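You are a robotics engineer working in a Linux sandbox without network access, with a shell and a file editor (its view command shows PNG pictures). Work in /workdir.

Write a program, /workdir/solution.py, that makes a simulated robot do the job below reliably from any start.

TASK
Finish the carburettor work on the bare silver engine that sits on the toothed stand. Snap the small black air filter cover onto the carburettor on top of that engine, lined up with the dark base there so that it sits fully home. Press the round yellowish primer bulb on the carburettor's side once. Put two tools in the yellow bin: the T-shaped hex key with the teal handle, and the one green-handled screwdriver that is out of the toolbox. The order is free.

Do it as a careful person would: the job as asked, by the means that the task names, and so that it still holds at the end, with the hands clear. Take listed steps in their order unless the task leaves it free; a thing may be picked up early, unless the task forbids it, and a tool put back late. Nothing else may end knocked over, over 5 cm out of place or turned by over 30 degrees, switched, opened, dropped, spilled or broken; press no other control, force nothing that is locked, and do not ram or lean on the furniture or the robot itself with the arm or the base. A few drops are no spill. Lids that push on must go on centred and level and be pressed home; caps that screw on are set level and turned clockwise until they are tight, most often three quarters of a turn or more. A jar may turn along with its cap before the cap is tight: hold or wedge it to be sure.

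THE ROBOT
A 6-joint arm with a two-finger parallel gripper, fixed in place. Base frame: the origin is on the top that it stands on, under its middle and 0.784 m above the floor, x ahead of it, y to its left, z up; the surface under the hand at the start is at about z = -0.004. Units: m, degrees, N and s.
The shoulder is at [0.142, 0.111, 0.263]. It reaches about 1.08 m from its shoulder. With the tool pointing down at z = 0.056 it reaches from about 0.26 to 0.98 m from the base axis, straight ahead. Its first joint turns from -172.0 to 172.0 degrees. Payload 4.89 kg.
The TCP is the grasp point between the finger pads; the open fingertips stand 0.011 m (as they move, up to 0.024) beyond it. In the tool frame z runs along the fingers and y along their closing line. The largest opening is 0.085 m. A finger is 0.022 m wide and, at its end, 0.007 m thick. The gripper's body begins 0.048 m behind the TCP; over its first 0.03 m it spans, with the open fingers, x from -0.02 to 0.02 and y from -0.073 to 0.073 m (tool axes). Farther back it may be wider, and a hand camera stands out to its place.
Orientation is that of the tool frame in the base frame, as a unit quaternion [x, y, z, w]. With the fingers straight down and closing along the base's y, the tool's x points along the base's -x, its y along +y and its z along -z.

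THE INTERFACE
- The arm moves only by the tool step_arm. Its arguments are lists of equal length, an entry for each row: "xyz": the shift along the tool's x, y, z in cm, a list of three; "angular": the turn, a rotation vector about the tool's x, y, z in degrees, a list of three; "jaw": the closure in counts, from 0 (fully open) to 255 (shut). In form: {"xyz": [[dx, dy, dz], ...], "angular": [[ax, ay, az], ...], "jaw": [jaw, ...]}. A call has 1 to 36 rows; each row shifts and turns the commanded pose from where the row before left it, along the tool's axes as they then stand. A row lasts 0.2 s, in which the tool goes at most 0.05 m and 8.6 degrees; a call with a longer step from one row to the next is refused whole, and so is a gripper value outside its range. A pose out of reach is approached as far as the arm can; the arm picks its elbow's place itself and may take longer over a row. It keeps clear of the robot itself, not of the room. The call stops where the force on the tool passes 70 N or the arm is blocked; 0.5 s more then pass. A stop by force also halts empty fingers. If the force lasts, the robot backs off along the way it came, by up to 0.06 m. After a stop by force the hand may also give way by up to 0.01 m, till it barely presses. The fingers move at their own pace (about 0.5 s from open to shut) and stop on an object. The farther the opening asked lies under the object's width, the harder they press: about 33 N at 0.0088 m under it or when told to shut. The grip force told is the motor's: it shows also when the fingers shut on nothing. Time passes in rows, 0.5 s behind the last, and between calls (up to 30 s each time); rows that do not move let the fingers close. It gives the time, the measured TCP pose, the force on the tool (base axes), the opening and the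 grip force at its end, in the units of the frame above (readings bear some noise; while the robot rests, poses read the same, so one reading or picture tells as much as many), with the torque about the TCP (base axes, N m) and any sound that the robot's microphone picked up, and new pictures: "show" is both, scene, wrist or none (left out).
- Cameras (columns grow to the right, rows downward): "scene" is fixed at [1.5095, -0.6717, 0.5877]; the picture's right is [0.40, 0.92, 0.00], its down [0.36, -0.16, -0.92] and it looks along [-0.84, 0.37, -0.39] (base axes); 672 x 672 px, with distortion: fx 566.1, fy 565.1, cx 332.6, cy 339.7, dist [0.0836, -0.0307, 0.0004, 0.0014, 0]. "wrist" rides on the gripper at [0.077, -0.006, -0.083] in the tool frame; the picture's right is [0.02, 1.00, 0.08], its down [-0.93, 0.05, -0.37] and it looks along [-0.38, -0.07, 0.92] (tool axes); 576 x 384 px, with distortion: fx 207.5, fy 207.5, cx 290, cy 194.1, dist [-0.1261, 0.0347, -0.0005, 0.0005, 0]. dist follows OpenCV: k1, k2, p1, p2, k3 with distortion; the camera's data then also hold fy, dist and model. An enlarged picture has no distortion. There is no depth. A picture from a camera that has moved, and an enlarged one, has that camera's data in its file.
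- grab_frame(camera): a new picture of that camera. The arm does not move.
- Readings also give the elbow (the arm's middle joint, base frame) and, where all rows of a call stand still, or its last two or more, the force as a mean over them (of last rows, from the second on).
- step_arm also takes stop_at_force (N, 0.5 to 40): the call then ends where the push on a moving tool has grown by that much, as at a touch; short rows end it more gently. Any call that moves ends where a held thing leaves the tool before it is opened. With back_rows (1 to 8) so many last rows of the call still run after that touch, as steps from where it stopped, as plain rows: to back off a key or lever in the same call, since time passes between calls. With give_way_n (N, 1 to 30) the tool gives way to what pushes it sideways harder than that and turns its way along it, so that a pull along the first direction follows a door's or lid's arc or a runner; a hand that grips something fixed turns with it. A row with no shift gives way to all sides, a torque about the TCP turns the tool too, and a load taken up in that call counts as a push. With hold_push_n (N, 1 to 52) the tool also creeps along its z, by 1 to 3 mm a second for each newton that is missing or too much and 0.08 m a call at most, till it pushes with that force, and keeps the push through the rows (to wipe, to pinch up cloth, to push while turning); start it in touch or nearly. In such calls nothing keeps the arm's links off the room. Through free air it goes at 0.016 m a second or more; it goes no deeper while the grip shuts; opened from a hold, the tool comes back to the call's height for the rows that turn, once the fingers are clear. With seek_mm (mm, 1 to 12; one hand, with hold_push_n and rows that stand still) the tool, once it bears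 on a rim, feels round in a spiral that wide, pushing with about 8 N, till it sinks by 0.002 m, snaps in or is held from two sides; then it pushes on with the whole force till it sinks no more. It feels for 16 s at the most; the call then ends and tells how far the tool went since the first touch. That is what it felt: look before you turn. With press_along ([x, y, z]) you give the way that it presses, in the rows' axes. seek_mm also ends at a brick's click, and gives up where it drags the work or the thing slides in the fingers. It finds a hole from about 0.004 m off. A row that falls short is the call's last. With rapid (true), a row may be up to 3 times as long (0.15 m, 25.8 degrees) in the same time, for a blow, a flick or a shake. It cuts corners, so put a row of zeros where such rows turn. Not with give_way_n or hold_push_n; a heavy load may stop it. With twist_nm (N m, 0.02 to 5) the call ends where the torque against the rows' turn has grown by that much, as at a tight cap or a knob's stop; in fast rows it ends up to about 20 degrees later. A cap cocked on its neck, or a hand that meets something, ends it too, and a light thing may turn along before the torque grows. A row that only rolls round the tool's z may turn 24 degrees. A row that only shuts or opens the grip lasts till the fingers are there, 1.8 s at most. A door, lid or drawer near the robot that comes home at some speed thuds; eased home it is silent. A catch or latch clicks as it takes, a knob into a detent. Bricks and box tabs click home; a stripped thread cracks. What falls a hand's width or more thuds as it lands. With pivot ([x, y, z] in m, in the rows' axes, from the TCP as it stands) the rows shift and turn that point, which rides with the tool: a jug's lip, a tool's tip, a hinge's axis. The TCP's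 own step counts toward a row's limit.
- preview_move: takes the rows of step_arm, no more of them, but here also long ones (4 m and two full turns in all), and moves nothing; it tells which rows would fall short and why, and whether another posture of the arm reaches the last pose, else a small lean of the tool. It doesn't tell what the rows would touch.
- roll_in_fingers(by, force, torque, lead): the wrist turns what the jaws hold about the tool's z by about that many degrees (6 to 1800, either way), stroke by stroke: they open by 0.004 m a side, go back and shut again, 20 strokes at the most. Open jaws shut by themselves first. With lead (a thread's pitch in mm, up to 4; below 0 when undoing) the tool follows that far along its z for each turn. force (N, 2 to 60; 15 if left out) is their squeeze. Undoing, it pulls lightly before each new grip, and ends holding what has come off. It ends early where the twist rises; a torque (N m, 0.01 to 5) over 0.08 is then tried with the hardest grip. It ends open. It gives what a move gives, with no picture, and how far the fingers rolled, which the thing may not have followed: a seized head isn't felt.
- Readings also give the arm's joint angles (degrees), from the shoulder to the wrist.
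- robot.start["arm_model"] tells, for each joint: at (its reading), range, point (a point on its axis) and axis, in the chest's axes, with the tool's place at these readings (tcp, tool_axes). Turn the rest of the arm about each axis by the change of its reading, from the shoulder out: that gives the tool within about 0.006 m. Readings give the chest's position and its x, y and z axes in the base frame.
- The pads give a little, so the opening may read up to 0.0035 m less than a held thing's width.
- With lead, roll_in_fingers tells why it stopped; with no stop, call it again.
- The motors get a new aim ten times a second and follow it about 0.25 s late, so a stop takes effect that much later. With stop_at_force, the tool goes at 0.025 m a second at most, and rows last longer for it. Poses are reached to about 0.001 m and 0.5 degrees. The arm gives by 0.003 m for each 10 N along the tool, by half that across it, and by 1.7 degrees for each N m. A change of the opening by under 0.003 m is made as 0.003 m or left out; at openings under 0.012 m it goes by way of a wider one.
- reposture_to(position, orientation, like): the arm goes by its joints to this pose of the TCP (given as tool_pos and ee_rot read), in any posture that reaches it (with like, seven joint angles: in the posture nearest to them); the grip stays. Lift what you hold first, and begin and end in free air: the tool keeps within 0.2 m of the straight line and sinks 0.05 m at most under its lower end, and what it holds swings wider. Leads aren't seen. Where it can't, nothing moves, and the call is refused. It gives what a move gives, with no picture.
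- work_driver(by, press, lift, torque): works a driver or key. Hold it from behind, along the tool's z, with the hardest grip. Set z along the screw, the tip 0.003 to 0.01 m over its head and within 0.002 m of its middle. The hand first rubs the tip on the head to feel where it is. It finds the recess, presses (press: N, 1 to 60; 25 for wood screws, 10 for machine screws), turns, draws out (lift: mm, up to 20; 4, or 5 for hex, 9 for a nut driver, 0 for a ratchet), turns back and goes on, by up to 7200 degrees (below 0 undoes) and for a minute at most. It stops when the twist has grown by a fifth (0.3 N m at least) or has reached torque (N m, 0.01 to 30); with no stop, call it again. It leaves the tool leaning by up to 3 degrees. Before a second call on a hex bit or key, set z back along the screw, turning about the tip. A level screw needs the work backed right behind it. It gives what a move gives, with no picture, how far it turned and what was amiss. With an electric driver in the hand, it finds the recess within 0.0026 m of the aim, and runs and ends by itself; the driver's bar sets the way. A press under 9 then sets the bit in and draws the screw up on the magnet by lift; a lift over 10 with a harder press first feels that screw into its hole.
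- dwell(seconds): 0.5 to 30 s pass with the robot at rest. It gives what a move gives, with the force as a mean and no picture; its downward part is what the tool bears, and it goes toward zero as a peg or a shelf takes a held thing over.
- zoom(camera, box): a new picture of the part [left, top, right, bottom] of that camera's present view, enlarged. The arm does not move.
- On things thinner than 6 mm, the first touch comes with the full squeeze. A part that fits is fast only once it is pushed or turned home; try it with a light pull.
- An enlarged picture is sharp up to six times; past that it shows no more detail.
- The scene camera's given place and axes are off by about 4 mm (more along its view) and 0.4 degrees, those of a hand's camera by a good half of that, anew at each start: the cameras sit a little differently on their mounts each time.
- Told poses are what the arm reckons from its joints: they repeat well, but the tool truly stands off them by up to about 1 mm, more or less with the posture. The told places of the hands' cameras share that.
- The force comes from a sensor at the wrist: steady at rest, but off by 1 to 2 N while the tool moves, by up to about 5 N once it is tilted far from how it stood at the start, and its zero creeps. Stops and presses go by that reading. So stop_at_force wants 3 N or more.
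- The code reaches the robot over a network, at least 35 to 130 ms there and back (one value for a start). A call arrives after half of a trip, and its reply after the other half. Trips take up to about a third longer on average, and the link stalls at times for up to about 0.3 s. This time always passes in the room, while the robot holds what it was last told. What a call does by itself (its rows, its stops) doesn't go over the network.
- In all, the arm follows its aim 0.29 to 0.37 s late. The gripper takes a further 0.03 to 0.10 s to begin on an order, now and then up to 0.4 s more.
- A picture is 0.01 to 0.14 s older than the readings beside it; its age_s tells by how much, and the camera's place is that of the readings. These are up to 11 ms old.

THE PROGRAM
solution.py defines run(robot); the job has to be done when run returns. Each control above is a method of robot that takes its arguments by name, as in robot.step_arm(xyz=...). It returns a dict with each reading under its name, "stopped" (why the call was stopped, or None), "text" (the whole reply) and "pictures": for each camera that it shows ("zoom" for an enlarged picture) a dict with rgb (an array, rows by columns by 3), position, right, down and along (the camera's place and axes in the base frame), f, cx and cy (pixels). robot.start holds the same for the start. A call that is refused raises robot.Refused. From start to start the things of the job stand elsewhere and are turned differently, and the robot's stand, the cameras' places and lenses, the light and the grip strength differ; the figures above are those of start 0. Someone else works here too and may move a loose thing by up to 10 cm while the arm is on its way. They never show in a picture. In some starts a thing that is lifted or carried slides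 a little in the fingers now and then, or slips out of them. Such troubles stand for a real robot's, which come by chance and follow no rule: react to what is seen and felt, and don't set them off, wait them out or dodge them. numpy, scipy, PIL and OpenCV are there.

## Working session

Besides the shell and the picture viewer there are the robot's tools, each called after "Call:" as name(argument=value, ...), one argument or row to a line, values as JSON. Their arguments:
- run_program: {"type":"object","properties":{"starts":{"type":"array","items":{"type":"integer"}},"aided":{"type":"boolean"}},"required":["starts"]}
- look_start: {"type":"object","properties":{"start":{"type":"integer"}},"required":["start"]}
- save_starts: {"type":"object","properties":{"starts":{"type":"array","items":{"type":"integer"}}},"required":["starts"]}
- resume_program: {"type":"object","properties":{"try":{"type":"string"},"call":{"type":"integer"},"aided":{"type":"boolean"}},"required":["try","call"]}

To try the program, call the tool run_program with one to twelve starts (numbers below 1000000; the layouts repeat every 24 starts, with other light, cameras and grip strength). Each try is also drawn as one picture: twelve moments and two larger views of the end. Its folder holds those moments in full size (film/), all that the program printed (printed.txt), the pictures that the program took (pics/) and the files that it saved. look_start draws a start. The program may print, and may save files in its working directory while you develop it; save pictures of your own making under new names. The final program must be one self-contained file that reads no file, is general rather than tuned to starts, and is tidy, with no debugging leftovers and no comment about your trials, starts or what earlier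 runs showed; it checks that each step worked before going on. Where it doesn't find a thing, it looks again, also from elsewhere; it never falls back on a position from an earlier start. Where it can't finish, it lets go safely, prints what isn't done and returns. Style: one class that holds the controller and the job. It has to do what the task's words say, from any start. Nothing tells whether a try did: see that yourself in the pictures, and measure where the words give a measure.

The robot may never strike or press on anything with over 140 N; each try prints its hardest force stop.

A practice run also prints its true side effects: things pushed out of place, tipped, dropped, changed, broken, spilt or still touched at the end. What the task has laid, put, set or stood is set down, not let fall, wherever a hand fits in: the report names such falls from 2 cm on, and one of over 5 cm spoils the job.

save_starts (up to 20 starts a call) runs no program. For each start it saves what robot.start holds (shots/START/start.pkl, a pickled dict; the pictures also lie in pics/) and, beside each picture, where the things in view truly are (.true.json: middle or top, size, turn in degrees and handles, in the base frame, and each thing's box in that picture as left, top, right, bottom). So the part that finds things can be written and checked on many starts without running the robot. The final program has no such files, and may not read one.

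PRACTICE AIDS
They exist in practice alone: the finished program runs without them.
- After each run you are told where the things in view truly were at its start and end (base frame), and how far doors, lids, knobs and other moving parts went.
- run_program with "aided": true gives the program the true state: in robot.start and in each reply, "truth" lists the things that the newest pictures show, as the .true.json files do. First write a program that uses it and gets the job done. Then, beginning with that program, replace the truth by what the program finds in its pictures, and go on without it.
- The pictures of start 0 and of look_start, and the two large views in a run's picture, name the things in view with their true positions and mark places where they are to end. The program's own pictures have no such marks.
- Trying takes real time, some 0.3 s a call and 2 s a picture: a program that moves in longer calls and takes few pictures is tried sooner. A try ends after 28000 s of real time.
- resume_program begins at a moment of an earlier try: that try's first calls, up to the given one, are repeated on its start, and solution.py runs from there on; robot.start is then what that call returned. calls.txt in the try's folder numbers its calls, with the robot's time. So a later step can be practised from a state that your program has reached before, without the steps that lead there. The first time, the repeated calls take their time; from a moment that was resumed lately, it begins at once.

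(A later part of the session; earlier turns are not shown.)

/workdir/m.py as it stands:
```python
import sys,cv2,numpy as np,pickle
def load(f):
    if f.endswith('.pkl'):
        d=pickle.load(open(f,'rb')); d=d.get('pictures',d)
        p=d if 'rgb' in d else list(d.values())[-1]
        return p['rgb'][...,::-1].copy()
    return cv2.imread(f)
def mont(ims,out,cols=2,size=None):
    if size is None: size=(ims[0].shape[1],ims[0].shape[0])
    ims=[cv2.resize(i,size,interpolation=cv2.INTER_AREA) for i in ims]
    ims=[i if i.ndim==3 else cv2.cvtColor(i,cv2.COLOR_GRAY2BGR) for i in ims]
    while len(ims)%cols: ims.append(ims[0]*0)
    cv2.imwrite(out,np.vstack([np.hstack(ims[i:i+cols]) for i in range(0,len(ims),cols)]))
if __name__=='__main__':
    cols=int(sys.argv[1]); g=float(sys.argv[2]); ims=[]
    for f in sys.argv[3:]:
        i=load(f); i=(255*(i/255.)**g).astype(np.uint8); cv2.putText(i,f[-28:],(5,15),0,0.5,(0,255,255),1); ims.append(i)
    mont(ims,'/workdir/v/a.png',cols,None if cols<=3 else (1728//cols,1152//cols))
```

Call:
run_program(
  starts=[300,301,302,303,304,305,306,307,308,309,310,311],
  aided=false,
)

```text
start 300: the program ran to its end; ended at 282 s after 153 calls; force stops 0; side effects: none; picture: runs/051_start300/film.png
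truly, at the start (base frame, m): carburettor middle [0.849, -0.231, 0.261], turned -78.0 degrees; primer bulb middle [0.87, -0.268, 0.258], slid to -0.0 (shut 0.0, open 0.006); four millimetre tee hex key middle [0.757, -0.697, 0.0], turned 76.0 degrees; parts bin middle [0.306, -0.284, 0.052], turned 124.0 degrees; short green screwdriver middle [0.696, -0.485, 0.0], turned 132.0 degrees; choke lever middle [0.812, -0.236, 0.27], turned to 0.0 degrees (shut 0.0, open 40.0)
truly, at the end (base frame, m): carburettor middle [0.849, -0.23, 0.261], turned -77.0 degrees; primer bulb middle [0.87, -0.267, 0.258], slid to -0.0 (shut 0.0, open 0.006); four millimetre tee hex key middle [0.333, -0.301, 0.004], turned 14.0 degrees; parts bin middle [0.306, -0.284, 0.052], turned 124.0 degrees; short green screwdriver middle [0.307, -0.266, 0.004], turned -176.0 degrees; air filter cover middle [0.844, -0.227, 0.295], turned 101.0 degrees; choke lever middle [0.812, -0.235, 0.27], turned to 0.0 degrees (shut 0.0, open 40.0); intake block middle [0.863, -0.237, 0.233], turned -77.0 degrees; starter cup middle [0.825, -0.237, 0.194], turned to -0.0 degrees (shut 0.0, open 360.0); bare engine middle [0.84, -0.231, 0.197], turned -78.0 degrees; stop switch wire middle [0.855, -0.131, 0.204]; sprocket engine stand middle [0.852, -0.241, 0.062], turned -43.0 degrees
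truly, parts that move: primer bulb slides from 0 (shut) to 6 (open) mm: -0 at the start, -0 to 6 on the way, -0 at the end; choke lever turns from 0 (shut) to 40 (open) degrees: 0 at the start, 0 to 0 on the way, 0 at the end; starter cup turns from 0 (shut) to 360 (open) degrees: 0 at the start, 0 to 0 on the way, -0 at the end; throttle lever turns from 0 (shut) to 60 (open) degrees: -0 at the start, -0 to -0 on the way, -0 at the end; red pliers handle turns from 0 (shut) to 32 (open) degrees: 0 at the start, 0 to 0 on the way, 0 at the end

start 301: the program ran to its end; ended at 330 s after 191 calls; force stops 0; side effects: none; picture: runs/051_start301/film.png
truly, at the start (base frame, m): carburettor middle [0.863, 0.365, 0.264], turned -37.0 degrees; primer bulb middle [0.903, 0.35, 0.261], slid to -0.0 (shut 0.0, open 0.006); four millimetre tee hex key middle [1.064, -0.073, 0.003], turned 80.0 degrees; parts bin middle [0.515, -0.047, 0.06], turned -99.0 degrees; short green screwdriver middle [0.737, -0.056, 0.003], turned 37.0 degrees
truly, at the end (base frame, m): carburettor middle [0.862, 0.367, 0.264], turned -38.0 degrees; primer bulb middle [0.902, 0.351, 0.261], slid to -0.0 (shut 0.0, open 0.006); parts bin middle [0.515, -0.047, 0.06], turned -99.0 degrees; air filter cover middle [0.856, 0.366, 0.298], turned 142.0 degrees; choke lever middle [0.837, 0.34, 0.273], turned to 0.0 degrees (shut 0.0, open 40.0); right carburettor screw middle [0.891, 0.375, 0.261], turned -37.0 degrees; throttle lever middle [0.9, 0.384, 0.261], turned to -0.0 degrees (shut 0.0, open 60.0); intake block middle [0.877, 0.37, 0.236], turned -37.0 degrees; stop switch wire middle [0.803, 0.445, 0.207]; starter cup middle [0.848, 0.345, 0.197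], turned to -0.0 degrees (shut 0.0, open 360.0); bare engine middle [0.856, 0.359, 0.2], turned -37.0 degrees; spark plug middle [0.925, 0.421, 0.185], turned -37.0 degrees; sprocket engine stand middle [0.871, 0.36, 0.065], turned -2.0 degrees
truly, parts that move: primer bulb slides from 0 (shut) to 6 (open) mm: -0 at the start, -0 to 5.3 on the way, -0 at the end; choke lever turns from 0 (shut) to 40 (open) degrees: 0 at the start, 0 to 0 on the way, 0 at the end; throttle lever turns from 0 (shut) to 60 (open) degrees: -0 at the start, -0 to -0 on the way, -0 at the end; starter cup turns from 0 (shut) to 360 (open) degrees: 0 at the start, 0 to 0 on the way, -0 at the end

start 302: the program ran to its end; ended at 298 s after 151 calls; force stops 0; side effects: none; picture: runs/051_start302/film.png
truly, at the start (base frame, m): carburettor middle [0.491, -0.226, 0.26], turned 58.0 degrees; primer bulb middle [0.502, -0.185, 0.257], slid to -0.0 (shut 0.0, open 0.006); four millimetre tee hex key middle [0.674, -0.015, -0.001], turned 54.0 degrees; parts bin middle [0.788, -0.42, 0.051], turned 39.0 degrees; short green screwdriver middle [0.828, -0.158, -0.001], turned 9.0 degrees; right carburettor screw middle [0.479, -0.198, 0.257], turned 58.0 degrees; throttle lever middle [0.47, -0.191, 0.257], turned to -0.0 degrees (shut 0.0, open 60.0); left carburettor screw middle [0.491, -0.225, 0.257], turned 58.0 degrees; spark plug boot middle [0.617, 0.223, 0.144], turned 113.0 degrees; ignition lead middle [0.586, 0.192, 0.122]; choke lever middle [0.521, -0.248, 0.269], turned to 0.0 degrees (shut 0.0, open 40.0); intake block middle [0.485, -0.211, 0.232], turned 58.0 degrees; spare engine cover screw middle [0.585, 0.265, 0.128], turned 113.0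 degrees; spark plug middle [0.429, -0.168, 0.181], turned 58.0 degrees; starter cup middle [0.512, -0.238, 0.193], turned to 0.0 degrees (shut 0.0, open 360.0); second engine cover middle [0.581, 0.278, 0.099], turned 113.0 degrees
truly, at the end (base frame, m): carburettor middle [0.49, -0.227, 0.26], turned 58.0 degrees; primer bulb middle [0.501, -0.186, 0.257], slid to -0.0 (shut 0.0, open 0.006); four millimetre tee hex key middle [0.786, -0.429, 0.003], turned 149.0 degrees; parts bin middle [0.788, -0.42, 0.051], turned 39.0 degrees; air filter cover middle [0.491, -0.233, 0.294], turned -122.0 degrees; choke lever middle [0.52, -0.249, 0.269], turned to 0.0 degrees (shut 0.0, open 40.0); throttle lever middle [0.468, -0.192, 0.257], turned to -0.0 degrees (shut 0.0, open 60.0); intake block middle [0.484, -0.212, 0.232], turned 58.0 degrees; starter cup middle [0.512, -0.238, 0.193], turned to -0.0 degrees (shut 0.0, open 360.0); bare engine middle [0.497, -0.232, 0.196], turned 59.0 degrees; stop switch wire middle [0.417, -0.294, 0.203]; spark plug middle [0.428, -0.169, 0.181], turned 59.0 degrees; sprocket engine stand middle [0.495, -0.217, 0.061], turned 93.0 degrees
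truly, parts that move: primer bulb slides from 0 (shut) to 6 (open) mm: -0 at the start, -0 to 6 on the way, -0 at the end; throttle lever turns from 0 (shut) to 60 (open) degrees: -0 at the start, -0 to -0 on the way, -0 at the end; choke lever turns from 0 (shut) to 40 (open) degrees: 0 at the start, 0 to 0 on the way, 0 at the end; starter cup turns from 0 (shut) to 360 (open) degrees: 0 at the start, 0 to 0 on the way, -0 at the end

start 303: the program ran to its end; ended at 322 s after 164 calls; force stops 0; side effects: none; picture: runs/051_start303/film.png
truly, at the start (base frame, m): carburettor middle [0.883, -0.198, 0.268], turned -74.0 degrees; primer bulb middle [0.907, -0.233, 0.265], slid to -0.0 (shut 0.0, open 0.006); four millimetre tee hex key middle [0.812, -0.657, 0.008], turned 77.0 degrees; parts bin middle [0.395, -0.303, 0.061], turned -128.0 degrees; short green screwdriver middle [0.674, -0.484, 0.007], turned 142.0 degrees
truly, at the end (base frame, m): carburettor middle [0.885, -0.197, 0.268], turned -75.0 degrees; primer bulb middle [0.908, -0.232, 0.265], slid to -0.0 (shut 0.0, open 0.006); parts bin middle [0.395, -0.303, 0.061], turned -128.0 degrees; air filter cover middle [0.879, -0.193, 0.303], turned 106.0 degrees; choke lever middle [0.848, -0.203, 0.278], turned to 0.0 degrees (shut 0.0, open 40.0); throttle lever middle [0.925, -0.204, 0.265], turned to -0.0 degrees (shut 0.0, open 60.0); intake block middle [0.898, -0.202, 0.24], turned -74.0 degrees; starter cup middle [0.86, -0.205, 0.201], turned to -0.0 degrees (shut 0.0, open 360.0); bare engine middle [0.875, -0.198, 0.204], turned -74.0 degrees; stop switch wire middle [0.883, -0.097, 0.211]; spark plug middle [0.967, -0.19, 0.189], turned -74.0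 degrees; sprocket engine stand middle [0.887, -0.207, 0.069], turned -39.0 degrees
truly, parts that move: primer bulb slides from 0 (shut) to 6 (open) mm: -0 at the start, -0 to 5.6 on the way, -0 at the end; choke lever turns from 0 (shut) to 40 (open) degrees: 0 at the start, 0 to 0 on the way, 0 at the end; throttle lever turns from 0 (shut) to 60 (open) degrees: -0 at the start, -0 to -0 on the way, -0 at the end; starter cup turns from 0 (shut) to 360 (open) degrees: 0 at the start, 0 to 0 on the way, -0 at the end

start 304: the program ran to its end; ended at 289 s after 157 calls; force stops 0; side effects: none; picture: runs/051_start304/film.png
truly, at the start (base frame, m): carburettor middle [0.427, -0.193, 0.263], turned 55.0 degrees; primer bulb middle [0.44, -0.152, 0.26], slid to -0.0 (shut 0.0, open 0.006); four millimetre tee hex key middle [0.468, 0.133, 0.003], turned 107.0 degrees; parts bin middle [0.674, -0.38, 0.053], turned -156.0 degrees; short green screwdriver middle [0.657, 0.003, 0.002], turned -57.0 degrees; choke lever middle [0.456, -0.217, 0.272], turned to 0.0 degrees (shut 0.0, open 40.0); left carburettor screw middle [0.427, -0.192, 0.26], turned 55.0 degrees; throttle lever middle [0.408, -0.156, 0.26], turned to -0.0 degrees (shut 0.0, open 60.0); intake block middle [0.422, -0.178, 0.235], turned 55.0 degrees; starter cup middle [0.448, -0.206, 0.196], turned to 0.0 degrees (shut 0.0, open 360.0); bare engine middle [0.433, -0.199, 0.199], turned 55.0 degrees; spark plug middle [0.369, -0.132, 0.184], turned 55.0 degrees; stop switch wire middle [0.349, -0.256, 0.206]; sprocket engine stand middle [0.432, -0.184, 0.064], turned 90.0 degrees; ignition lead middle [0.544, 0.219, 0.125]; spark plug boot middle [0.576, 0.248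, 0.147], turned 110.0 degrees
truly, at the end (base frame, m): carburettor middle [0.426, -0.194, 0.263], turned 55.0 degrees; primer bulb middle [0.439, -0.153, 0.26], slid to -0.0 (shut 0.0, open 0.006); four millimetre tee hex key middle [0.664, -0.395, 0.006], turned -96.0 degrees; parts bin middle [0.674, -0.38, 0.053], turned -156.0 degrees; short green screwdriver middle [0.713, -0.413, 0.006], turned 84.0 degrees; air filter cover middle [0.427, -0.2, 0.297], turned -125.0 degrees; choke lever middle [0.455, -0.218, 0.272], turned to 0.0 degrees (shut 0.0, open 40.0); throttle lever middle [0.407, -0.158, 0.26], turned to -0.0 degrees (shut 0.0, open 60.0); intake block middle [0.421, -0.178, 0.235], turned 55.0 degrees; starter cup middle [0.447, -0.206, 0.196], turned to -0.0 degrees (shut 0.0, open 360.0); bare engine middle [0.433, -0.199, 0.199], turned 56.0 degrees; stop switch wire middle [0.35, -0.257, 0.206]; spark plug middle [0.367, -0.133, 0.184], turned 56.0 degrees; sprocket engine stand middle [0.432, -0.184, 0.064], turned 90.0 degrees
truly, parts that move: primer bulb slides from 0 (shut) to 6 (open) mm: -0 at the start, -0 to 6 on the way, -0 at the end; choke lever turns from 0 (shut) to 40 (open) degrees: 0 at the start, 0 to 0 on the way, 0 at the end; throttle lever turns from 0 (shut) to 60 (open) degrees: -0 at the start, -0 to -0 on the way, -0 at the end; starter cup turns from 0 (shut) to 360 (open) degrees: 0 at the start, 0 to 0 on the way, -0 at the end; teal pliers handle turns from 0 (shut) to 32 (open) degrees: -0 at the start, -0 to -0 on the way, -0 at the end

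start 305: the program ran to its end; ended at 375 s after 202 calls; force stops 0; side effects: none; picture: runs/051_start305/film.png
truly, at the start (base frame, m): carburettor middle [0.853, -0.359, 0.267], turned -82.0 degrees; primer bulb middle [0.87, -0.398, 0.264], slid to -0.0 (shut 0.0, open 0.006); four millimetre tee hex key middle [0.787, -0.715, 0.006], turned -70.0 degrees; parts bin middle [0.344, -0.193, 0.06], turned 152.0 degrees; short green screwdriver middle [0.539, -0.562, 0.006], turned -159.0 degrees; choke lever middle [0.815, -0.361, 0.276], turned to 0.0 degrees (shut 0.0, open 40.0)
truly, at the end (base frame, m): carburettor middle [0.854, -0.358, 0.267], turned -83.0 degrees; primer bulb middle [0.871, -0.397, 0.264], slid to -0.0 (shut 0.0, open 0.006); four millimetre tee hex key middle [0.352, -0.203, 0.01], turned -108.0 degrees; parts bin middle [0.344, -0.193, 0.06], turned 152.0 degrees; air filter cover middle [0.849, -0.354, 0.301], turned 97.0 degrees; choke lever middle [0.817, -0.359, 0.276], turned to 0.0 degrees (shut 0.0, open 40.0); throttle lever middle [0.893, -0.372, 0.264], turned to -0.0 degrees (shut 0.0, open 60.0); intake block middle [0.867, -0.366, 0.239], turned -82.0 degrees; starter cup middle [0.829, -0.363, 0.199], turned to -0.0 degrees (shut 0.0, open 360.0); bare engine middle [0.844, -0.359, 0.203], turned -82.0 degrees; stop switch wire middle [0.866, -0.26, 0.209]; spark plug middle [0.937, -0.363, 0.187], turned -82.0 degrees; sprocket engine stand middle [0.855, -0.369, 0.068], turned -47.0 degrees
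truly, parts that move: primer bulb slides from 0 (shut) to 6 (open) mm: -0 at the start, -0 to 6 on the way, -0 at the end; choke lever turns from 0 (shut) to 40 (open) degrees: 0 at the start, 0 to 0 on the way, 0 at the end; starter cup turns from 0 (shut) to 360 (open) degrees: 0 at the start, 0 to 0 on the way, -0 at the end; throttle lever turns from 0 (shut) to 60 (open) degrees: -0 at the start, -0 to -0 on the way, -0 at the end
Trying again: no clear way for the arm.
Trying again: no clear way for the arm.
Trying again: no clear way for the arm.
Trying again: no clear way for the arm.

start 306: the program ran to its end; ended at 2285 s after 860 calls; force stops 0; side effects: none; picture: runs/051_start306/film.png
truly, at the start (base frame, m): carburettor middle [0.35, -0.81, 0.262], turned -130.0 degrees; primer bulb middle [0.334, -0.849, 0.258], slid to -0.0 (shut 0.0, open 0.006); four millimetre tee hex key middle [0.033, -1.108, 0.001], turned -108.0 degrees; parts bin middle [0.1, -0.329, 0.05], turned 83.0 degrees; short green screwdriver middle [0.145, -0.731, 0.001], turned -143.0 degrees; choke lever middle [0.324, -0.784, 0.271], turned to 0.0 degrees (shut 0.0, open 40.0); left carburettor screw middle [0.35, -0.811, 0.258], turned -130.0 degrees; stop switch wire middle [0.433, -0.753, 0.204]; starter cup middle [0.331, -0.795, 0.194], turned to 0.0 degrees (shut 0.0, open 360.0); right carburettor screw middle [0.358, -0.839, 0.258], turned -130.0 degrees; intake block middle [0.354, -0.825, 0.233], turned -130.0 degrees; bare engine middle [0.345, -0.803, 0.197], turned -130.0 degrees
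truly, at the end (base frame, m): carburettor middle [0.352, -0.811, 0.262], turned -131.0 degrees; primer bulb middle [0.335, -0.85, 0.258], slid to -0.0 (shut 0.0, open 0.006); four millimetre tee hex key middle [0.014, -0.876, 0.001], turned -109.0 degrees; parts bin middle [0.1, -0.329, 0.05], turned 83.0 degrees; short green screwdriver middle [0.146, -0.73, 0.001], turned -146.0 degrees; choke lever middle [0.326, -0.784, 0.271], turned to 0.0 degrees (shut 0.0, open 40.0); starter cup middle [0.331, -0.795, 0.194], turned to -0.0 degrees (shut 0.0, open 360.0); air filter cover middle [0.351, -0.804, 0.296], turned 48.0 degrees; intake block middle [0.355, -0.826, 0.233], turned -130.0 degrees; bare engine middle [0.345, -0.803, 0.197], turned -130.0 degrees; sprocket engine stand middle [0.345, -0.819, 0.062], turned -95.0 degrees; stop switch wire middle [0.433, -0.753, 0.204]; oily cotton rag middle [0.13, -0.856, 0.007]
truly, parts that move: primer bulb slides from 0 (shut) to 6 (open) mm: -0 at the start, -0 to 6 on the way, -0 at the end; choke lever turns from 0 (shut) to 40 (open) degrees: 0 at the start, 0 to 0 on the way, 0 at the end; starter cup turns from 0 (shut) to 360 (open) degrees: 0 at the start, 0 to 0 on the way, -0 at the end; throttle lever turns from 0 (shut) to 60 (open) degrees: -0 at the start, -0 to -0 on the way, -0 at the end; red pliers handle turns from 0 (shut) to 32 (open) degrees: 0 at the start, 0 to 0.1 on the way, 0.1 at the end; teal pliers handle turns from 0 (shut) to 32 (open) degrees: -0 at the start, -0 to -0 on the way, -0 at the end; toolbox hasp turns from 186 (shut) to 0 (open) degrees: -0 at the start, -0 to -0 on the way, -0 at the end; toolbox lid turns from 0 (shut) to 180 (open) degrees: 180 at the start, 180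 to 180 on the way, 180 at the end
 the yellow bin seems to have been moved.
Trying again: the screwdriver met something on its way down.
Trying again: the screwdriver met something on its way down.
Trying again: the screwdriver met something on its way down.
Trying again: the screwdriver met something on its way down.
Trying again: the yellow bin seems to have been moved.
Trying again: the hex key met something on its way down.
Trying again: the hex key met something on its way down.
Trying again: the hex key met something on its way down.
Trying again: the hex key met something on its way down.
Trying again: the hex key met something on its way down.
Trying again: the screwdriver met something on its way down.
Trying again: the screwdriver met something on its way down.
Trying again: the screwdriver met something on its way down.
Trying again: the screwdriver met something on its way down.
Trying again: the screwdriver met something on its way down.
Trying again: the screwdriver met something on its way down.
Trying again: the hex key met something on its way down.
Trying again: the hex key met something on its way down.
Trying again: the hex key met something on its way down.
Trying again: the hex key met something on its way down.
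Trying again: the hex key met something on its way down.
Trying again: the hex key met something on its way down.
Trying again: the screwdriver met something on its way down.
Trying again: the screwdriver met something on its way down.
Trying again: the screwdriver met something on its way down.
Trying again: the screwdriver met something on its way down.
Trying again: the screwdriver met something on its way down.
Trying again: the screwdriver met something on its way down.
Trying again: the hex key met something on its way down.
Trying again: the hex key met something on its way down.
Trying again: the hex key met something on its way down.
Trying again: the hex key met something on its way down.
Trying again: the hex key met something on its way down.
Trying again: the hex key met something on its way down.
Trying again: the screwdriver met something on its way down.
Trying again: the screwdriver met something on its way down.
Trying again: the screwdriver met something on its way down.
Trying again: the screwdriver met something on its way down.
Trying again: the screwdriver met something on its way down.
Trying again: the screwdriver met something on its way down.
Not done: putting the hex key into the bin.
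Not done: putting the screwdriver into the bin.

start 307: the program ran to its end; ended at 353 s after 168 calls; force stops 0; side effects: none; picture: runs/051_start307/film.png
truly, at the start (base frame, m): carburettor middle [0.841, -0.295, 0.266], turned -82.0 degrees; primer bulb middle [0.859, -0.334, 0.262], slid to -0.0 (shut 0.0, open 0.006); four millimetre tee hex key middle [0.73, -0.694, 0.005], turned 80.0 degrees; parts bin middle [0.313, -0.307, 0.06], turned -91.0 degrees; short green screwdriver middle [0.511, -0.565, 0.005], turned 88.0 degrees
truly, at the end (base frame, m): carburettor middle [0.843, -0.294, 0.266], turned -83.0 degrees; primer bulb middle [0.86, -0.333, 0.262], slid to -0.0 (shut 0.0, open 0.006); parts bin middle [0.313, -0.306, 0.06], turned -91.0 degrees; air filter cover middle [0.838, -0.29, 0.3], turned 97.0 degrees; choke lever middle [0.806, -0.295, 0.275], turned to 0.0 degrees (shut 0.0, open 40.0); throttle lever middle [0.882, -0.308, 0.262], turned to -0.0 degrees (shut 0.0, open 60.0); intake block middle [0.856, -0.302, 0.237], turned -82.0 degrees; starter cup middle [0.817, -0.299, 0.198], turned to -0.0 degrees (shut 0.0, open 360.0); bare engine middle [0.833, -0.295, 0.201], turned -82.0 degrees; stop switch wire middle [0.855, -0.196, 0.208]; spark plug middle [0.926, -0.299, 0.186], turned -82.0 degrees; sprocket engine stand middle [0.844, -0.305, 0.066], turned -47.0 degrees
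truly, parts that move: primer bulb slides from 0 (shut) to 6 (open) mm: -0 at the start, -0 to 6 on the way, -0 at the end; choke lever turns from 0 (shut) to 40 (open) degrees: 0 at the start, 0 to 0 on the way, 0 at the end; throttle lever turns from 0 (shut) to 60 (open) degrees: -0 at the start, -0 to -0 on the way, -0 at the end; starter cup turns from 0 (shut) to 360 (open) degrees: -0 at the start, -0 to -0 on the way, -0 at the end; red pliers handle turns from 0 (shut) to 32 (open) degrees: 0 at the start, 0 to 0 on the way, 0 at the end

start 308: the program ran to its end; ended at 336 s after 155 calls; force stops 0; side effects: none; picture: runs/051_start308/film.png
truly, at the start (base frame, m): carburettor middle [0.851, -0.231, 0.269], turned -75.0 degrees; primer bulb middle [0.874, -0.267, 0.266], slid to -0.0 (shut 0.0, open 0.006); four millimetre tee hex key middle [0.717, -0.617, 0.009], turned -44.0 degrees; parts bin middle [0.467, -0.394, 0.061], turned -68.0 degrees; short green screwdriver middle [0.71, -0.3, 0.008], turned -58.0 degrees; choke lever middle [0.814, -0.238, 0.278], turned to 0.0 degrees (shut 0.0, open 40.0); stop switch wire middle [0.851, -0.131, 0.212]; left carburettor screw middle [0.851, -0.231, 0.266], turned -75.0 degrees
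truly, at the end (base frame, m): carburettor middle [0.851, -0.23, 0.269], turned -75.0 degrees; primer bulb middle [0.873, -0.266, 0.266], slid to -0.0 (shut 0.0, open 0.006); four millimetre tee hex key middle [0.448, -0.417, 0.012], turned -128.0 degrees; parts bin middle [0.467, -0.394, 0.061], turned -68.0 degrees; short green screwdriver middle [0.431, -0.378, 0.019], turned 51.0 degrees; air filter cover middle [0.845, -0.227, 0.303], turned 104.0 degrees; choke lever middle [0.814, -0.236, 0.278], turned to 0.0 degrees (shut 0.0, open 40.0); throttle lever middle [0.891, -0.238, 0.266], turned to -0.0 degrees (shut 0.0, open 60.0); intake block middle [0.865, -0.236, 0.241], turned -74.0 degrees; starter cup middle [0.827, -0.238, 0.202], turned to 0.0 degrees (shut 0.0, open 360.0); bare engine middle [0.842, -0.231, 0.205], turned -75.0 degrees; stop switch wire middle [0.851, -0.131, 0.212]; spark plug middle [0.935, -0.224, 0.19], turned -75.0 degrees; sprocket engine stand middle [0.854, -0.24, 0.07], turned -40.0 degrees
truly, parts that move: primer bulb slides from 0 (shut) to 6 (open) mm: -0 at the start, -0 to 5.6 on the way, -0 at the end; choke lever turns from 0 (shut) to 40 (open) degrees: 0 at the start, 0 to 0 on the way, 0 at the end; throttle lever turns from 0 (shut) to 60 (open) degrees: -0 at the start, -0 to -0 on the way, -0 at the end; starter cup turns from 0 (shut) to 360 (open) degrees: 0 at the start, 0 to 0 on the way, 0 at the end; teal pliers handle turns from 0 (shut) to 32 (open) degrees: -0 at the start, -0 to -0 on the way, -0 at the end; red pliers handle turns from 0 (shut) to 32 (open) degrees: 0 at the start, 0 to 0 on the way, 0 at the end

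start 309: the program ran to its end; ended at 433 s after 259 calls; force stops 0; side effects: none; picture: runs/051_start309/film.png
truly, at the start (base frame, m): carburettor middle [0.478, -0.271, 0.269], turned 48.0 degrees; primer bulb middle [0.496, -0.233, 0.266], slid to -0.0 (shut 0.0, open 0.006); four millimetre tee hex key middle [0.768, -0.031, 0.009], turned 171.0 degrees; parts bin middle [0.749, -0.719, 0.063], turned -54.0 degrees; short green screwdriver middle [0.678, -0.344, 0.008], turned -139.0 degrees; choke lever middle [0.504, -0.298, 0.278], turned to 0.0 degrees (shut 0.0, open 40.0); throttle lever middle [0.463, -0.233, 0.266], turned to -0.0 degrees (shut 0.0, open 60.0); intake block middle [0.475, -0.256, 0.241], turned 48.0 degrees; stop switch wire middle [0.394, -0.325, 0.212]; bare engine middle [0.483, -0.278, 0.205], turned 48.0 degrees; starter cup middle [0.497, -0.287, 0.202], turned to 0.0 degrees (shut 0.0, open 360.0); spark plug middle [0.427, -0.205, 0.19], turned 48.0 degrees; sprocket engine stand middle [0.484, -0.263, 0.07], turned 83.0 degrees
truly, at the end (base frame, m): carburettor middle [0.477, -0.271, 0.269], turned 49.0 degrees; primer bulb middle [0.494, -0.232, 0.266], slid to -0.0 (shut 0.0, open 0.006); four millimetre tee hex key middle [0.731, -0.715, 0.013], turned -174.0 degrees; parts bin middle [0.742, -0.721, 0.063], turned -54.0 degrees; short green screwdriver middle [0.715, -0.773, 0.012], turned 2.0 degrees; air filter cover middle [0.478, -0.277, 0.303], turned -134.0 degrees; choke lever middle [0.503, -0.297, 0.278], turned to 0.0 degrees (shut 0.0, open 40.0); throttle lever middle [0.461, -0.233, 0.266], turned to -0.0 degrees (shut 0.0, open 60.0); intake block middle [0.474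, -0.256, 0.241], turned 49.0 degrees; starter cup middle [0.497, -0.287, 0.202], turned to 0.0 degrees (shut 0.0, open 360.0); bare engine middle [0.483, -0.278, 0.205], turned 49.0 degrees; stop switch wire middle [0.394, -0.326, 0.212]; spark plug middle [0.426, -0.205, 0.19], turned 49.0 degrees; sprocket engine stand middle [0.484, -0.263, 0.07], turned 83.0 degrees
truly, parts that move: primer bulb slides from 0 (shut) to 6 (open) mm: -0 at the start, -0 to 6 on the way, -0 at the end; choke lever turns from 0 (shut) to 40 (open) degrees: 0 at the start, 0 to 0 on the way, 0 at the end; throttle lever turns from 0 (shut) to 60 (open) degrees: -0 at the start, -0 to -0 on the way, -0 at the end; starter cup turns from 0 (shut) to 360 (open) degrees: 0 at the start, 0 to 0 on the way, 0 at the end; red pliers handle turns from 0 (shut) to 32 (open) degrees: 0 at the start, 0 to 0 on the way, 0 at the end

start 310: the program ran to its end; ended at 426 s after 255 calls; force stops 0; side effects: none; picture: runs/051_start310/film.png
truly, at the start (base frame, m): carburettor middle [0.482, -0.22, 0.268], turned 54.0 degrees; primer bulb middle [0.496, -0.18, 0.264], slid to -0.0 (shut 0.0, open 0.006); four millimetre tee hex key middle [0.739, 0.027, 0.007], turned -10.0 degrees; parts bin middle [0.846, -0.695, 0.065], turned -57.0 degrees; short green screwdriver middle [0.877, -0.215, 0.006], turned -24.0 degrees; right carburettor screw middle [0.472, -0.192, 0.264], turned 54.0 degrees; choke lever middle [0.51, -0.245, 0.277], turned to 0.0 degrees (shut 0.0, open 40.0); throttle lever middle [0.463, -0.184, 0.264], turned to -0.0 degrees (shut 0.0, open 60.0); left carburettor screw middle [0.482, -0.22, 0.264], turned 54.0 degrees; intake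 block middle [0.477, -0.206, 0.239], turned 54.0 degrees; starter cup middle [0.502, -0.235, 0.2], turned to -0.0 degrees (shut 0.0, open 360.0); bare engine middle [0.488, -0.227, 0.203], turned 54.0 degrees; spark plug middle [0.424, -0.159, 0.188], turned 54.0 degrees; stop switch wire middle [0.403, -0.283, 0.21]; sprocket engine stand middle [0.487, -0.212, 0.068], turned 89.0 degrees
truly, at the end (base frame, m): carburettor middle [0.481, -0.221, 0.268], turned 54.0 degrees; primer bulb middle [0.495, -0.181, 0.264], slid to -0.0 (shut 0.0, open 0.006); parts bin middle [0.855, -0.709, 0.065], turned -59.0 degrees; air filter cover middle [0.482, -0.228, 0.302], turned -126.0 degrees; choke lever middle [0.509, -0.246, 0.277], turned to 0.0 degrees (shut 0.0, open 40.0); throttle lever middle [0.462, -0.185, 0.264], turned to -0.0 degrees (shut 0.0, open 60.0); intake block middle [0.477, -0.206, 0.239], turned 54.0 degrees; starter cup middle [0.502, -0.234, 0.2], turned to 0.0 degrees (shut 0.0, open 360.0); bare engine middle [0.488, -0.227, 0.203], turned 54.0 degrees; stop switch wire middle [0.403, -0.283, 0.21]; spark plug middle [0.424, -0.16, 0.188], turned 54.0 degrees; sprocket engine stand middle [0.487, -0.212, 0.068], turned 89.0 degrees
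truly, parts that move: primer bulb slides from 0 (shut) to 6 (open) mm: -0 at the start, -0 to 6 on the way, -0 at the end; choke lever turns from 0 (shut) to 40 (open) degrees: 0 at the start, 0 to 0 on the way, 0 at the end; throttle lever turns from 0 (shut) to 60 (open) degrees: -0 at the start, -0 to -0 on the way, -0 at the end; starter cup turns from 0 (shut) to 360 (open) degrees: -0 at the start, -0 to -0 on the way, 0 at the end; red pliers handle turns from 0 (shut) to 32 (open) degrees: 0 at the start, 0 to 0 on the way, 0 at the end
Trying again: the bin is not back in its place.

start 311: the program ran to its end; ended at 579 s after 281 calls; force stops 0; side effects: none; picture: runs/051_start311/film.png
truly, at the start (base frame, m): carburettor middle [0.111, -0.767, 0.268], turned 94.0 degrees; primer bulb middle [0.096, -0.728, 0.264], slid to -0.0 (shut 0.0, open 0.006); four millimetre tee hex key middle [0.188, -0.262, 0.007], turned 65.0 degrees; parts bin middle [0.647, -0.835, 0.066], turned 89.0 degrees; short green screwdriver middle [0.379, -0.488, 0.007], turned 89.0 degrees
truly, at the end (base frame, m): carburettor middle [0.11, -0.769, 0.268], turned 93.0 degrees; primer bulb middle [0.095, -0.729, 0.264], slid to -0.0 (shut 0.0, open 0.006); four millimetre tee hex key middle [0.677, -0.857, 0.012], turned -32.0 degrees; parts bin middle [0.65, -0.838, 0.066], turned 88.0 degrees; short green screwdriver middle [0.686, -0.816, 0.018], turned 148.0 degrees; air filter cover middle [0.115, -0.773, 0.302], turned -87.0 degrees; choke lever middle [0.147, -0.769, 0.277], turned to 0.0 degrees (shut 0.0, open 40.0); intake block middle [0.098, -0.76, 0.239], turned 94.0 degrees; starter cup middle [0.135, -0.765, 0.2],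 turned to -0.0 degrees (shut 0.0, open 360.0); bare engine middle [0.12, -0.768, 0.204], turned 94.0 degrees; stop switch wire middle [0.09, -0.865, 0.21]; sprocket engine stand middle [0.109, -0.757, 0.068], turned 129.0 degrees
truly, parts that move: primer bulb slides from 0 (shut) to 6 (open) mm: -0 at the start, -0 to 6 on the way, -0 at the end; choke lever turns from 0 (shut) to 40 (open) degrees: 0 at the start, 0 to 0 on the way, 0 at the end; starter cup turns from 0 (shut) to 360 (open) degrees: 0 at the start, 0 to 0 on the way, -0 at the end; throttle lever turns from 0 (shut) to 60 (open) degrees: -0 at the start, -0 to -0 on the way, -0 at the end
```

View /workdir/runs/051_start306/film.png

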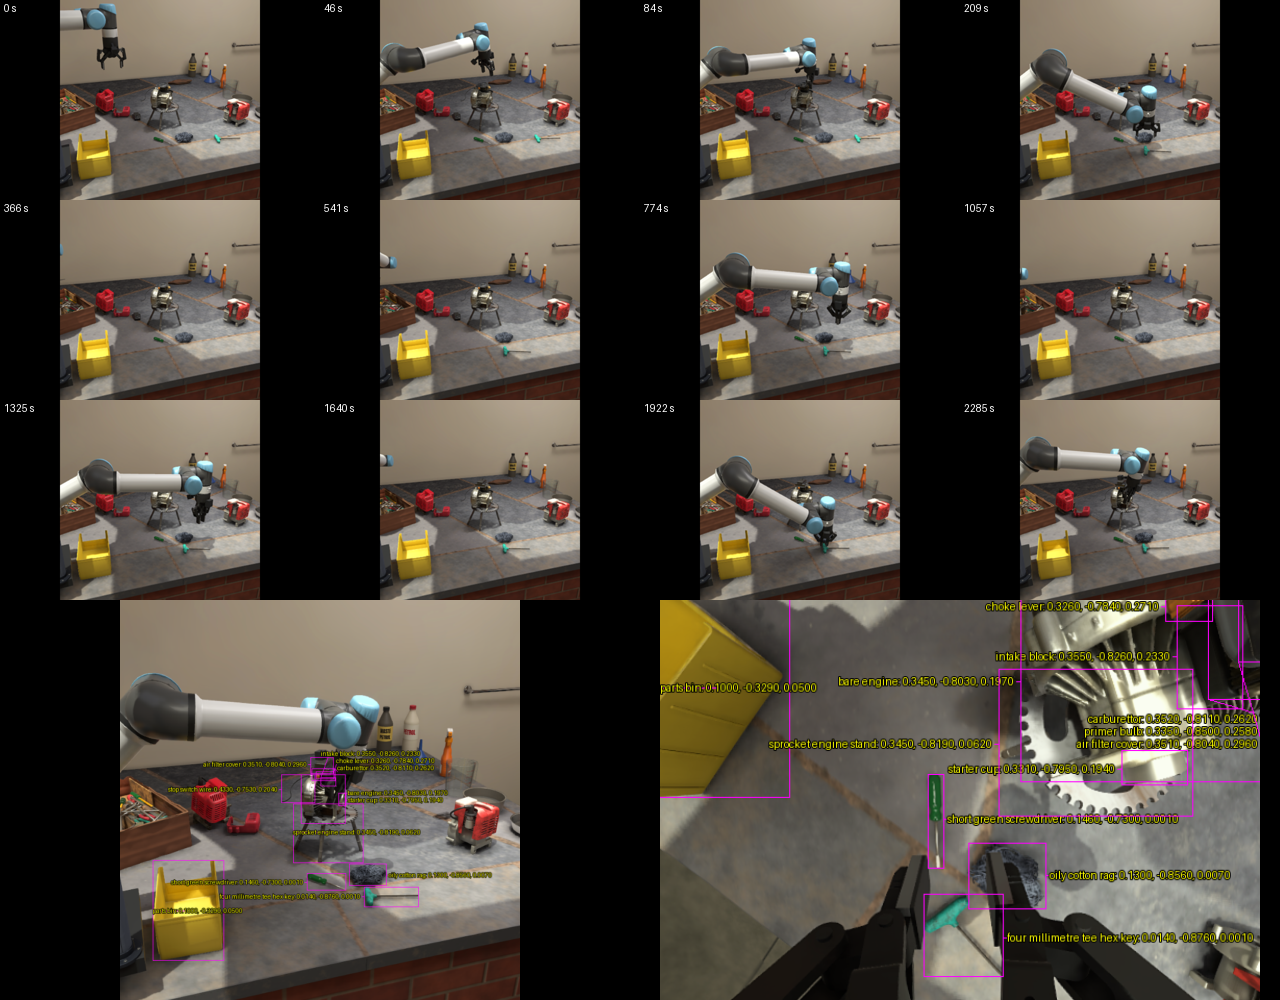

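```bash
cd /workdir && head -20 runs/051_start306/printed.txt; ls runs/051_start306 runs/051_start306/pics | head -120; cut -c1-170 runs/051_start306/calls.txt | sed -n 50,150p; cat dev.py; cat x1.py
```

```text
Trying again: the hex key met something on its way down.
Trying again: the hex key met something on its way down.
Trying again: the hex key met something on its way down.
Trying again: the hex key met something on its way down.
Trying again: the hex key met something on its way down.
Trying again: the hex key met something on its way down.
Trying again: the yellow bin seems to have been moved.
Trying again: the yellow bin seems to have been moved.
Trying again: the screwdriver met something on its way down.
Trying again: the screwdriver met something on its way down.
Trying again: the screwdriver met something on its way down.
Trying again: the screwdriver met something on its way down.
Trying again: the yellow bin seems to have been moved.
Trying again: the hex key met something on its way down.
Trying again: the hex key met something on its way down.
Trying again: the hex key met something on its way down.
Trying again: the hex key met something on its way down.
Trying again: the hex key met something on its way down.
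Trying again: the screwdriver met something on its way down.
Trying again: the screwdriver met something on its way down.
runs/051_start306:
calls.txt
film
film.png
pics
printed.txt
solution.py

runs/051_start306/pics:
000_scene.json
000_scene.png
000_wrist.json
000_wrist.png
002_wrist.json
002_wrist.png
004_wrist.json
004_wrist.png
007_wrist.json
007_wrist.png
009_wrist.json
009_wrist.png
012_wrist.json
012_wrist.png
014_wrist.json
014_wrist.png
017_wrist.json
017_wrist.png
019_wrist.json
019_wrist.png
022_wrist.json
022_wrist.png
024_wrist.json
024_wrist.png
026_wrist.json
026_wrist.png
029_wrist.json
029_wrist.png
032_wrist.json
032_wrist.png
034_wrist.json
034_wrist.png
035_zoom.json
035_zoom.png
038_zoom.json
038_zoom.png
041_zoom.json
041_zoom.png
044_zoom.json
044_zoom.png
069_wrist.json
069_wrist.png
071_wrist.json
071_wrist.png
072_scene.json
072_scene.png
074_wrist.json
074_wrist.png
076_wrist.json
076_wrist.png
079_wrist.json
079_wrist.png
081_wrist.json
081_wrist.png
082_zoom.json
082_zoom.png
109_wrist.json
109_wrist.png
111_wrist.json
111_wrist.png
112_zoom.json
112_zoom.png
115_zoom.json
115_zoom.png
128_wrist.json
128_wrist.png
133_wrist.json
133_wrist.png
139_wrist.json
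139_wrist.png
160_wrist.json
160_wrist.png
162_wrist.json
162_wrist.png
163_zoom.json
163_zoom.png
166_zoom.json
166_zoom.png
179_wrist.json
179_wrist.png
184_wrist.json
184_wrist.png
190_wrist.json
190_wrist.png
206_wrist.json
206_wrist.png
209_wrist.json
209_wrist.png
210_zoom.json
210_zoom.png
212_zoom.json
212_zoom.png
223_wrist.json
223_wrist.png
225_wrist.json
225_wrist.png
227_wrist.json
227_wrist.png
231_wrist.json
231_wrist.png
233_wrist.json
233_wrist.png
235_wrist.json
235_wrist.png
237_wrist.json
237_wrist.png
239_wrist.json
239_wrist.png
240_scene.json
240_scene.png
243_wrist.json
50 85.8 s step_arm
51 87.2 s step_arm
52 93.6 s step_arm
53 95.2 s step_arm
54 95.2 s grab_frame
55 96.6 s step_arm
56 96.6 s grab_frame
57 97.0 s grab_frame
58 99.4 s step_arm
59 99.4 s grab_frame
60 100.8 s step_arm
61 100.9 s grab_frame
62 138.6 s step_arm
63 138.7 s grab_frame
64 140.0 s step_arm
65 140.1 s grab_frame
66 140.4 s zoom
67 143.2 s step_arm
68 145.3 s step_arm
69 149.3 s step_arm
70 150.6 s step_arm
71 151.9 s step_arm
72 153.3 s step_arm
73 154.6 s step_arm
74 156.0 s step_arm
75 157.3 s step_arm
76 158.7 s step_arm
77 160.0 s step_arm
78 162.0 s step_arm
79 163.9 s step_arm
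80 165.8 s step_arm
81 167.8 s step_arm
82 169.7 s step_arm
83 171.6 s step_arm
84 173.6 s step_arm
85 175.5 s step_arm
86 177.1 s step_arm
87 181.4 s step_arm
88 182.9 s step_arm
89 183.0 s grab_frame
90 184.3 s step_arm
91 184.4 s grab_frame
92 184.7 s zoom
93 208.7 s step_arm
94 208.8 s zoom
95 210.5 s step_arm
96 214.4 s step_arm
97 215.5 s step_arm
98 217.1 s step_arm
99 218.6 s step_arm
100 219.7 s step_arm
101 220.9 s step_arm
102 222.4 s step_arm
103 231.6 s step_arm
104 233.3 s step_arm
105 233.4 s grab_frame
106 236.4 s step_arm
107 237.6 s step_arm
108 240.1 s step_arm
109 243.3 s step_arm
110 243.3 s grab_frame
111 246.6 s step_arm
112 247.8 s step_arm
113 250.3 s step_arm
114 253.5 s step_arm
115 253.6 s grab_frame
116 256.9 s step_arm
117 258.1 s step_arm
118 260.4 s step_arm
119 268.6 s step_arm
120 269.7 s step_arm
121 273.4 s step_arm
122 274.8 s step_arm
123 276.1 s step_arm
124 277.4 s step_arm
125 278.7 s step_arm
126 280.1 s step_arm
127 281.4 s step_arm
128 282.4 s step_arm
129 283.5 s step_arm
130 285.1 s step_arm
131 315.7 s step_arm
132 317.0 s step_arm
133 317.1 s grab_frame
134 318.4 s step_arm
135 318.5 s grab_frame
136 318.9 s zoom
137 341.6 s step_arm
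138 341.6 s zoom
139 343.5 s step_arm
140 347.4 s step_arm
141 348.6 s step_arm
142 350.2 s step_arm
143 351.7 s step_arm
144 353.2 s step_arm
145 354.4 s step_arm
146 355.5 s step_arm
147 357.1 s step_arm
148 366.1 s step_arm
149 367.8 s step_arm
150 367.9 s grab_frame
import pickle,glob,os,numpy as np,cv2,time
from m import mont
np.set_printoptions(suppress=True,precision=4,linewidth=200)
exec(''.join(open(f).read() for f in sorted(glob.glob('/workdir/src/[a-wy]_*.py'))))
def job(D):
    j=CarburettorJob(SimpleNamespace(start=D['start'])); return j
def data(s,run='*'):
    return pickle.load(open(sorted(glob.glob(f'/workdir/runs/{run}_start{s}/data.pkl'))[-1],'rb'))
def hmap(P,res=0.005,stat=np.maximum):
    H=np.full((int(1.5/res),int(1.8/res)),-1.0); i=((P[:,0]+0.2)/res).astype(int); k=((P[:,1]+1.2)/res).astype(int)
    ok=(i>=0)&(k>=0)&(i<H.shape[0])&(k<H.shape[1]); np.maximum.at(H,(i[ok],k[ok]),P[ok,2])
    im=cv2.applyColorMap(np.clip((H+0.03)/0.35*255,0,255).astype(np.uint8),cv2.COLORMAP_TURBO); im[H<-0.1]=0
    return im
class End(BaseException): pass
class Replay:
    Refused=KeyError
    def __init__(s,start,run='*',stop=10**9):
        f=sorted(glob.glob(f'/workdir/runs/{run}_start{start}/rec.pkl'))[-1]
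        d=pickle.load(open(f,'rb')); s.start,s.calls,s.i,s.stop=d['start'],d['calls'],0,stop; Rec.n=0
    def __getattr__(s,name):
        def call(**kw):
            if s.i>=min(len(s.calls),s.stop): raise End()
            n,k,r=s.calls[s.i]; s.i+=1; Rec.n=s.i
            if n!=name or (n=='step_arm' and (len(k['xyz'])!=len(kw['xyz']) or abs(np.array(k['xyz'])-kw['xyz']).max()>0.05)): print('DIVERGED at',s.i,n,name); raise End()
            return r
        return call
def old(start,run='*'):
    """namespace of the program as it ran"""
    f=sorted(glob.glob(f'/workdir/runs/{run}_start{start}/rec.pkl'))[-1].replace('rec.pkl','solution.py')
    ns={'mont':1}; exec(open(f).read(),ns); ns['Rec']=Rec; return ns
def state_at(R,j,n):
    """set the job's readings as they were at call n; returns that reply"""
    for c in R.calls[:n]:
        if 'tool_pos' in c[2]: last=c[2]
    j.read(last); j.pos,j.rot=j.true_pos,j.true_rot
    return R.calls[n-1][2]
def tr(r,name):
    for t in r.get('truth') or []:
        if t['name']==name: return t
def recal(R,j,ns,table):
    corners = block((-0.03, 0.03), (-0.03, 0.03), [0]); shots=[]; j.mount=np.zeros(6)
    for n in ns:
        r=state_at(R,j,n); c=tr(r,'carburettor'); v=j.hand_view(r['pictures']['zoom'])
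        pose=fit_base(v,search_edges([v],BASE.marks,np.r_[c['centre'][:2],c['centre'][2]+0.018],0.02,0.001)[0])[0]
        shots.append((v,project(v,placed(corners,pose))))
    def misses(v):
        off = [(project(remounted(view, v[4:]), placed(corners, v[:4])) - pixels) * np.linalg.norm(view.pos - pose[:3]) / view.f for view, pixels in shots]
        return np.r_[np.ravel(off) / 0.0003, v[4:] / [0.002, 0.002, 0.003, 0.004, 0.004, 0.004]]
    o = least_squares(misses, np.r_[pose, j.mount], loss="soft_l1", f_scale=2, x_scale=MM); print(o.status,o.nfev,o.cost); o = least_squares(misses, np.r_[pose, j.mount], x_scale=MM); best=o.x; print(o.status,o.nfev,o.cost,o.fun.round(1))
    j.mount=best[4:]; d=best[2]-BASE.height-table; j.mount[:3]+=d*j.eye_axes[2]; j.table=table
    print('mount',j.mount*1000,abs(misses(best)[:-6]).max(),d)
def upto(s,n,run='*'):
    """the job as it stood after call n, carried over to the present code"""
    ns=old(s,run); ns['log']=lambda *a:None; ns['print']=lambda *a:None
    R=Replay(s,run,stop=n); o=ns['CarburettorJob'](R)
    try: o.run()
    except End: pass
    j=CarburettorJob(R); j.__dict__.update(o.__dict__)
    if j.held: j.held.kind={k.name:k for k in (KEY,DRIVER,COVER,BIN)}[j.held.kind.name]
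    return j
def keep(s,n,run='*'):
    """upto, cached"""
    f=f'/tmp/j{s}_{n}_{run}.pkl'
    if not os.path.exists(f):
        j=upto(s,n,run); pickle.dump({k:v for k,v in j.__dict__.items() if k!='robot'},open(f,'wb'))
    j=CarburettorJob(Replay(s,run)); j.__dict__.update(pickle.load(open(f,'rb')))
    if j.held: j.held.kind={k.name:k for k in (KEY,DRIVER,COVER,BIN)}[j.held.kind.name]
    return j
def upto2(s,n,run='*'):
    """like upto, for any main"""
    ns=old(s,run); ns['log']=lambda *a:None; ns['print']=lambda *a:None
    R=Replay(s,run,stop=n); made=[]; C=ns['CarburettorJob']; init=C.__init__
    def grab(self,robot): made.append(self); init(self,robot)
    C.__init__=grab
    main=ns['run'].__closure__[0].cell_contents
    try: main(R)
    except End: pass
    j=CarburettorJob(R); j.__dict__.update(made[0].__dict__)
    if j.held: j.held.kind={k.name:k for k in (KEY,DRIVER,COVER,BIN)}[j.held.kind.name]
    return j
upto=upto2
@recorded
def run(robot):
    CarburettorJob(robot).run()
```

```bash
cd /workdir && cat m.py; cat binv.py; python - <<EOF
import cv2,numpy as np
d='runs/051_start306/pics/'
ims=[cv2.imread(d+f'{n}_wrist.png') for n in ('069','071','128','133','223','225')]
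cv2.imwrite('/tmp/v.png',np.vstack([np.hstack(ims[i:i+2]) for i in (0,2,4)]))
EOF
cat runs/051_start306/pics/069_wrist.json | head -c 600; cat runs/051_start305/printed.txt
```

```text
import sys,cv2,numpy as np,pickle
def load(f):
    if f.endswith('.pkl'):
        d=pickle.load(open(f,'rb')); d=d.get('pictures',d)
        p=d if 'rgb' in d else list(d.values())[-1]
        return p['rgb'][...,::-1].copy()
    return cv2.imread(f)
def mont(ims,out,cols=2,size=None):
    if size is None: size=(ims[0].shape[1],ims[0].shape[0])
    ims=[cv2.resize(i,size,interpolation=cv2.INTER_AREA) for i in ims]
    ims=[i if i.ndim==3 else cv2.cvtColor(i,cv2.COLOR_GRAY2BGR) for i in ims]
    while len(ims)%cols: ims.append(ims[0]*0)
    cv2.imwrite(out,np.vstack([np.hstack(ims[i:i+cols]) for i in range(0,len(ims),cols)]))
if __name__=='__main__':
    cols=int(sys.argv[1]); g=float(sys.argv[2]); ims=[]
    for f in sys.argv[3:]:
        i=load(f); i=(255*(i/255.)**g).astype(np.uint8); cv2.putText(i,f[-28:],(5,15),0,0.5,(0,255,255),1); ims.append(i)
    mont(ims,'/workdir/v/a.png',cols,None if cols<=3 else (1728//cols,1152//cols))
exec(open('dev.py').read())
import re
def pairs(s,run,first=True):
    R=Replay(s,run); j=CarburettorJob(R); t=open(glob.glob(f'runs/{run}_start{s}/log.txt')[0]).read()
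    m=re.search(r'mount \[(.*?)\]',t); tb=re.search(r'table (\S+) (\S+)',t)
    if not m or not tb: return
    j.mount=np.array(m[1].split(),float)/1000; j.table=float(tb[2]); j.mount[:3]+=(float(tb[1])-j.table)*j.eye_axes[2]
    for m in re.finditer(r'\[(\d+)\] bin \[(.*?)\] \[(.*?)\] (\S+)',t):
        n=int(m[1])
        if R.calls[n-3][0]!='grab_frame': continue
        V=[]
        for k in (n-2,n):
            r=state_at(R,j,k); V.append(j.hand_view(r['pictures']['wrist']))
        T=next((tr(c[2],'parts bin') for c in R.calls[n-1::-1] if tr(c[2],'parts bin')),None) or tr(R.start,'parts bin')
        yield SimpleNamespace(s=s,n=n,V=V,table=j.table,truth=T,pose=np.array(m[2].split(),float),size=np.array(m[3].split(),float),merit=float(m[4]))
        if first: return
def draw(p,pose,size):
    ims=[]
    for v in p.V[:1]:
        im=v.rgb[...,::-1].copy(); place=lambda P: placed(P*size/BIN.size,pose)
        for q in project(v,place(visible_edges(BIN,v,place).mean(1))).astype(int): cv2.circle(im,tuple(q),1,(0,0,255),-1)
        d=yellow_depth(v,pose); ims+=[im,np.uint8(v.rgb[...,::-1]*np.where(d>0,1,0.25)[...,None])]
    return np.hstack(ims)
if __name__=='__main__':
    out=[]
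    for s in (215,162):
        p=next(pairs(s,'048')); print(p.truth); out.append(draw(p,p.pose,p.size))
    cv2.imwrite('v/a.png',np.vstack(out))
{"position": [0.8306, -0.1474, 0.455], "right": [0.988, 0.1502, 0.0356], "down": [0.1279, -0.926, 0.3549], "along": [0.0862, -0.3461, -0.9342], "f": 245.6, "cx": 299.9, "cy": 191.6, "fy": 246.2, "dist": [-0.1416, 0.0338, -0.0009, 0.0005, 0], "model": "radial", "age_s": 0.037}Trying again: no clear way for the arm.
Trying again: no clear way for the arm.
Trying again: no clear way for the arm.
Trying again: no clear way for the arm.
```

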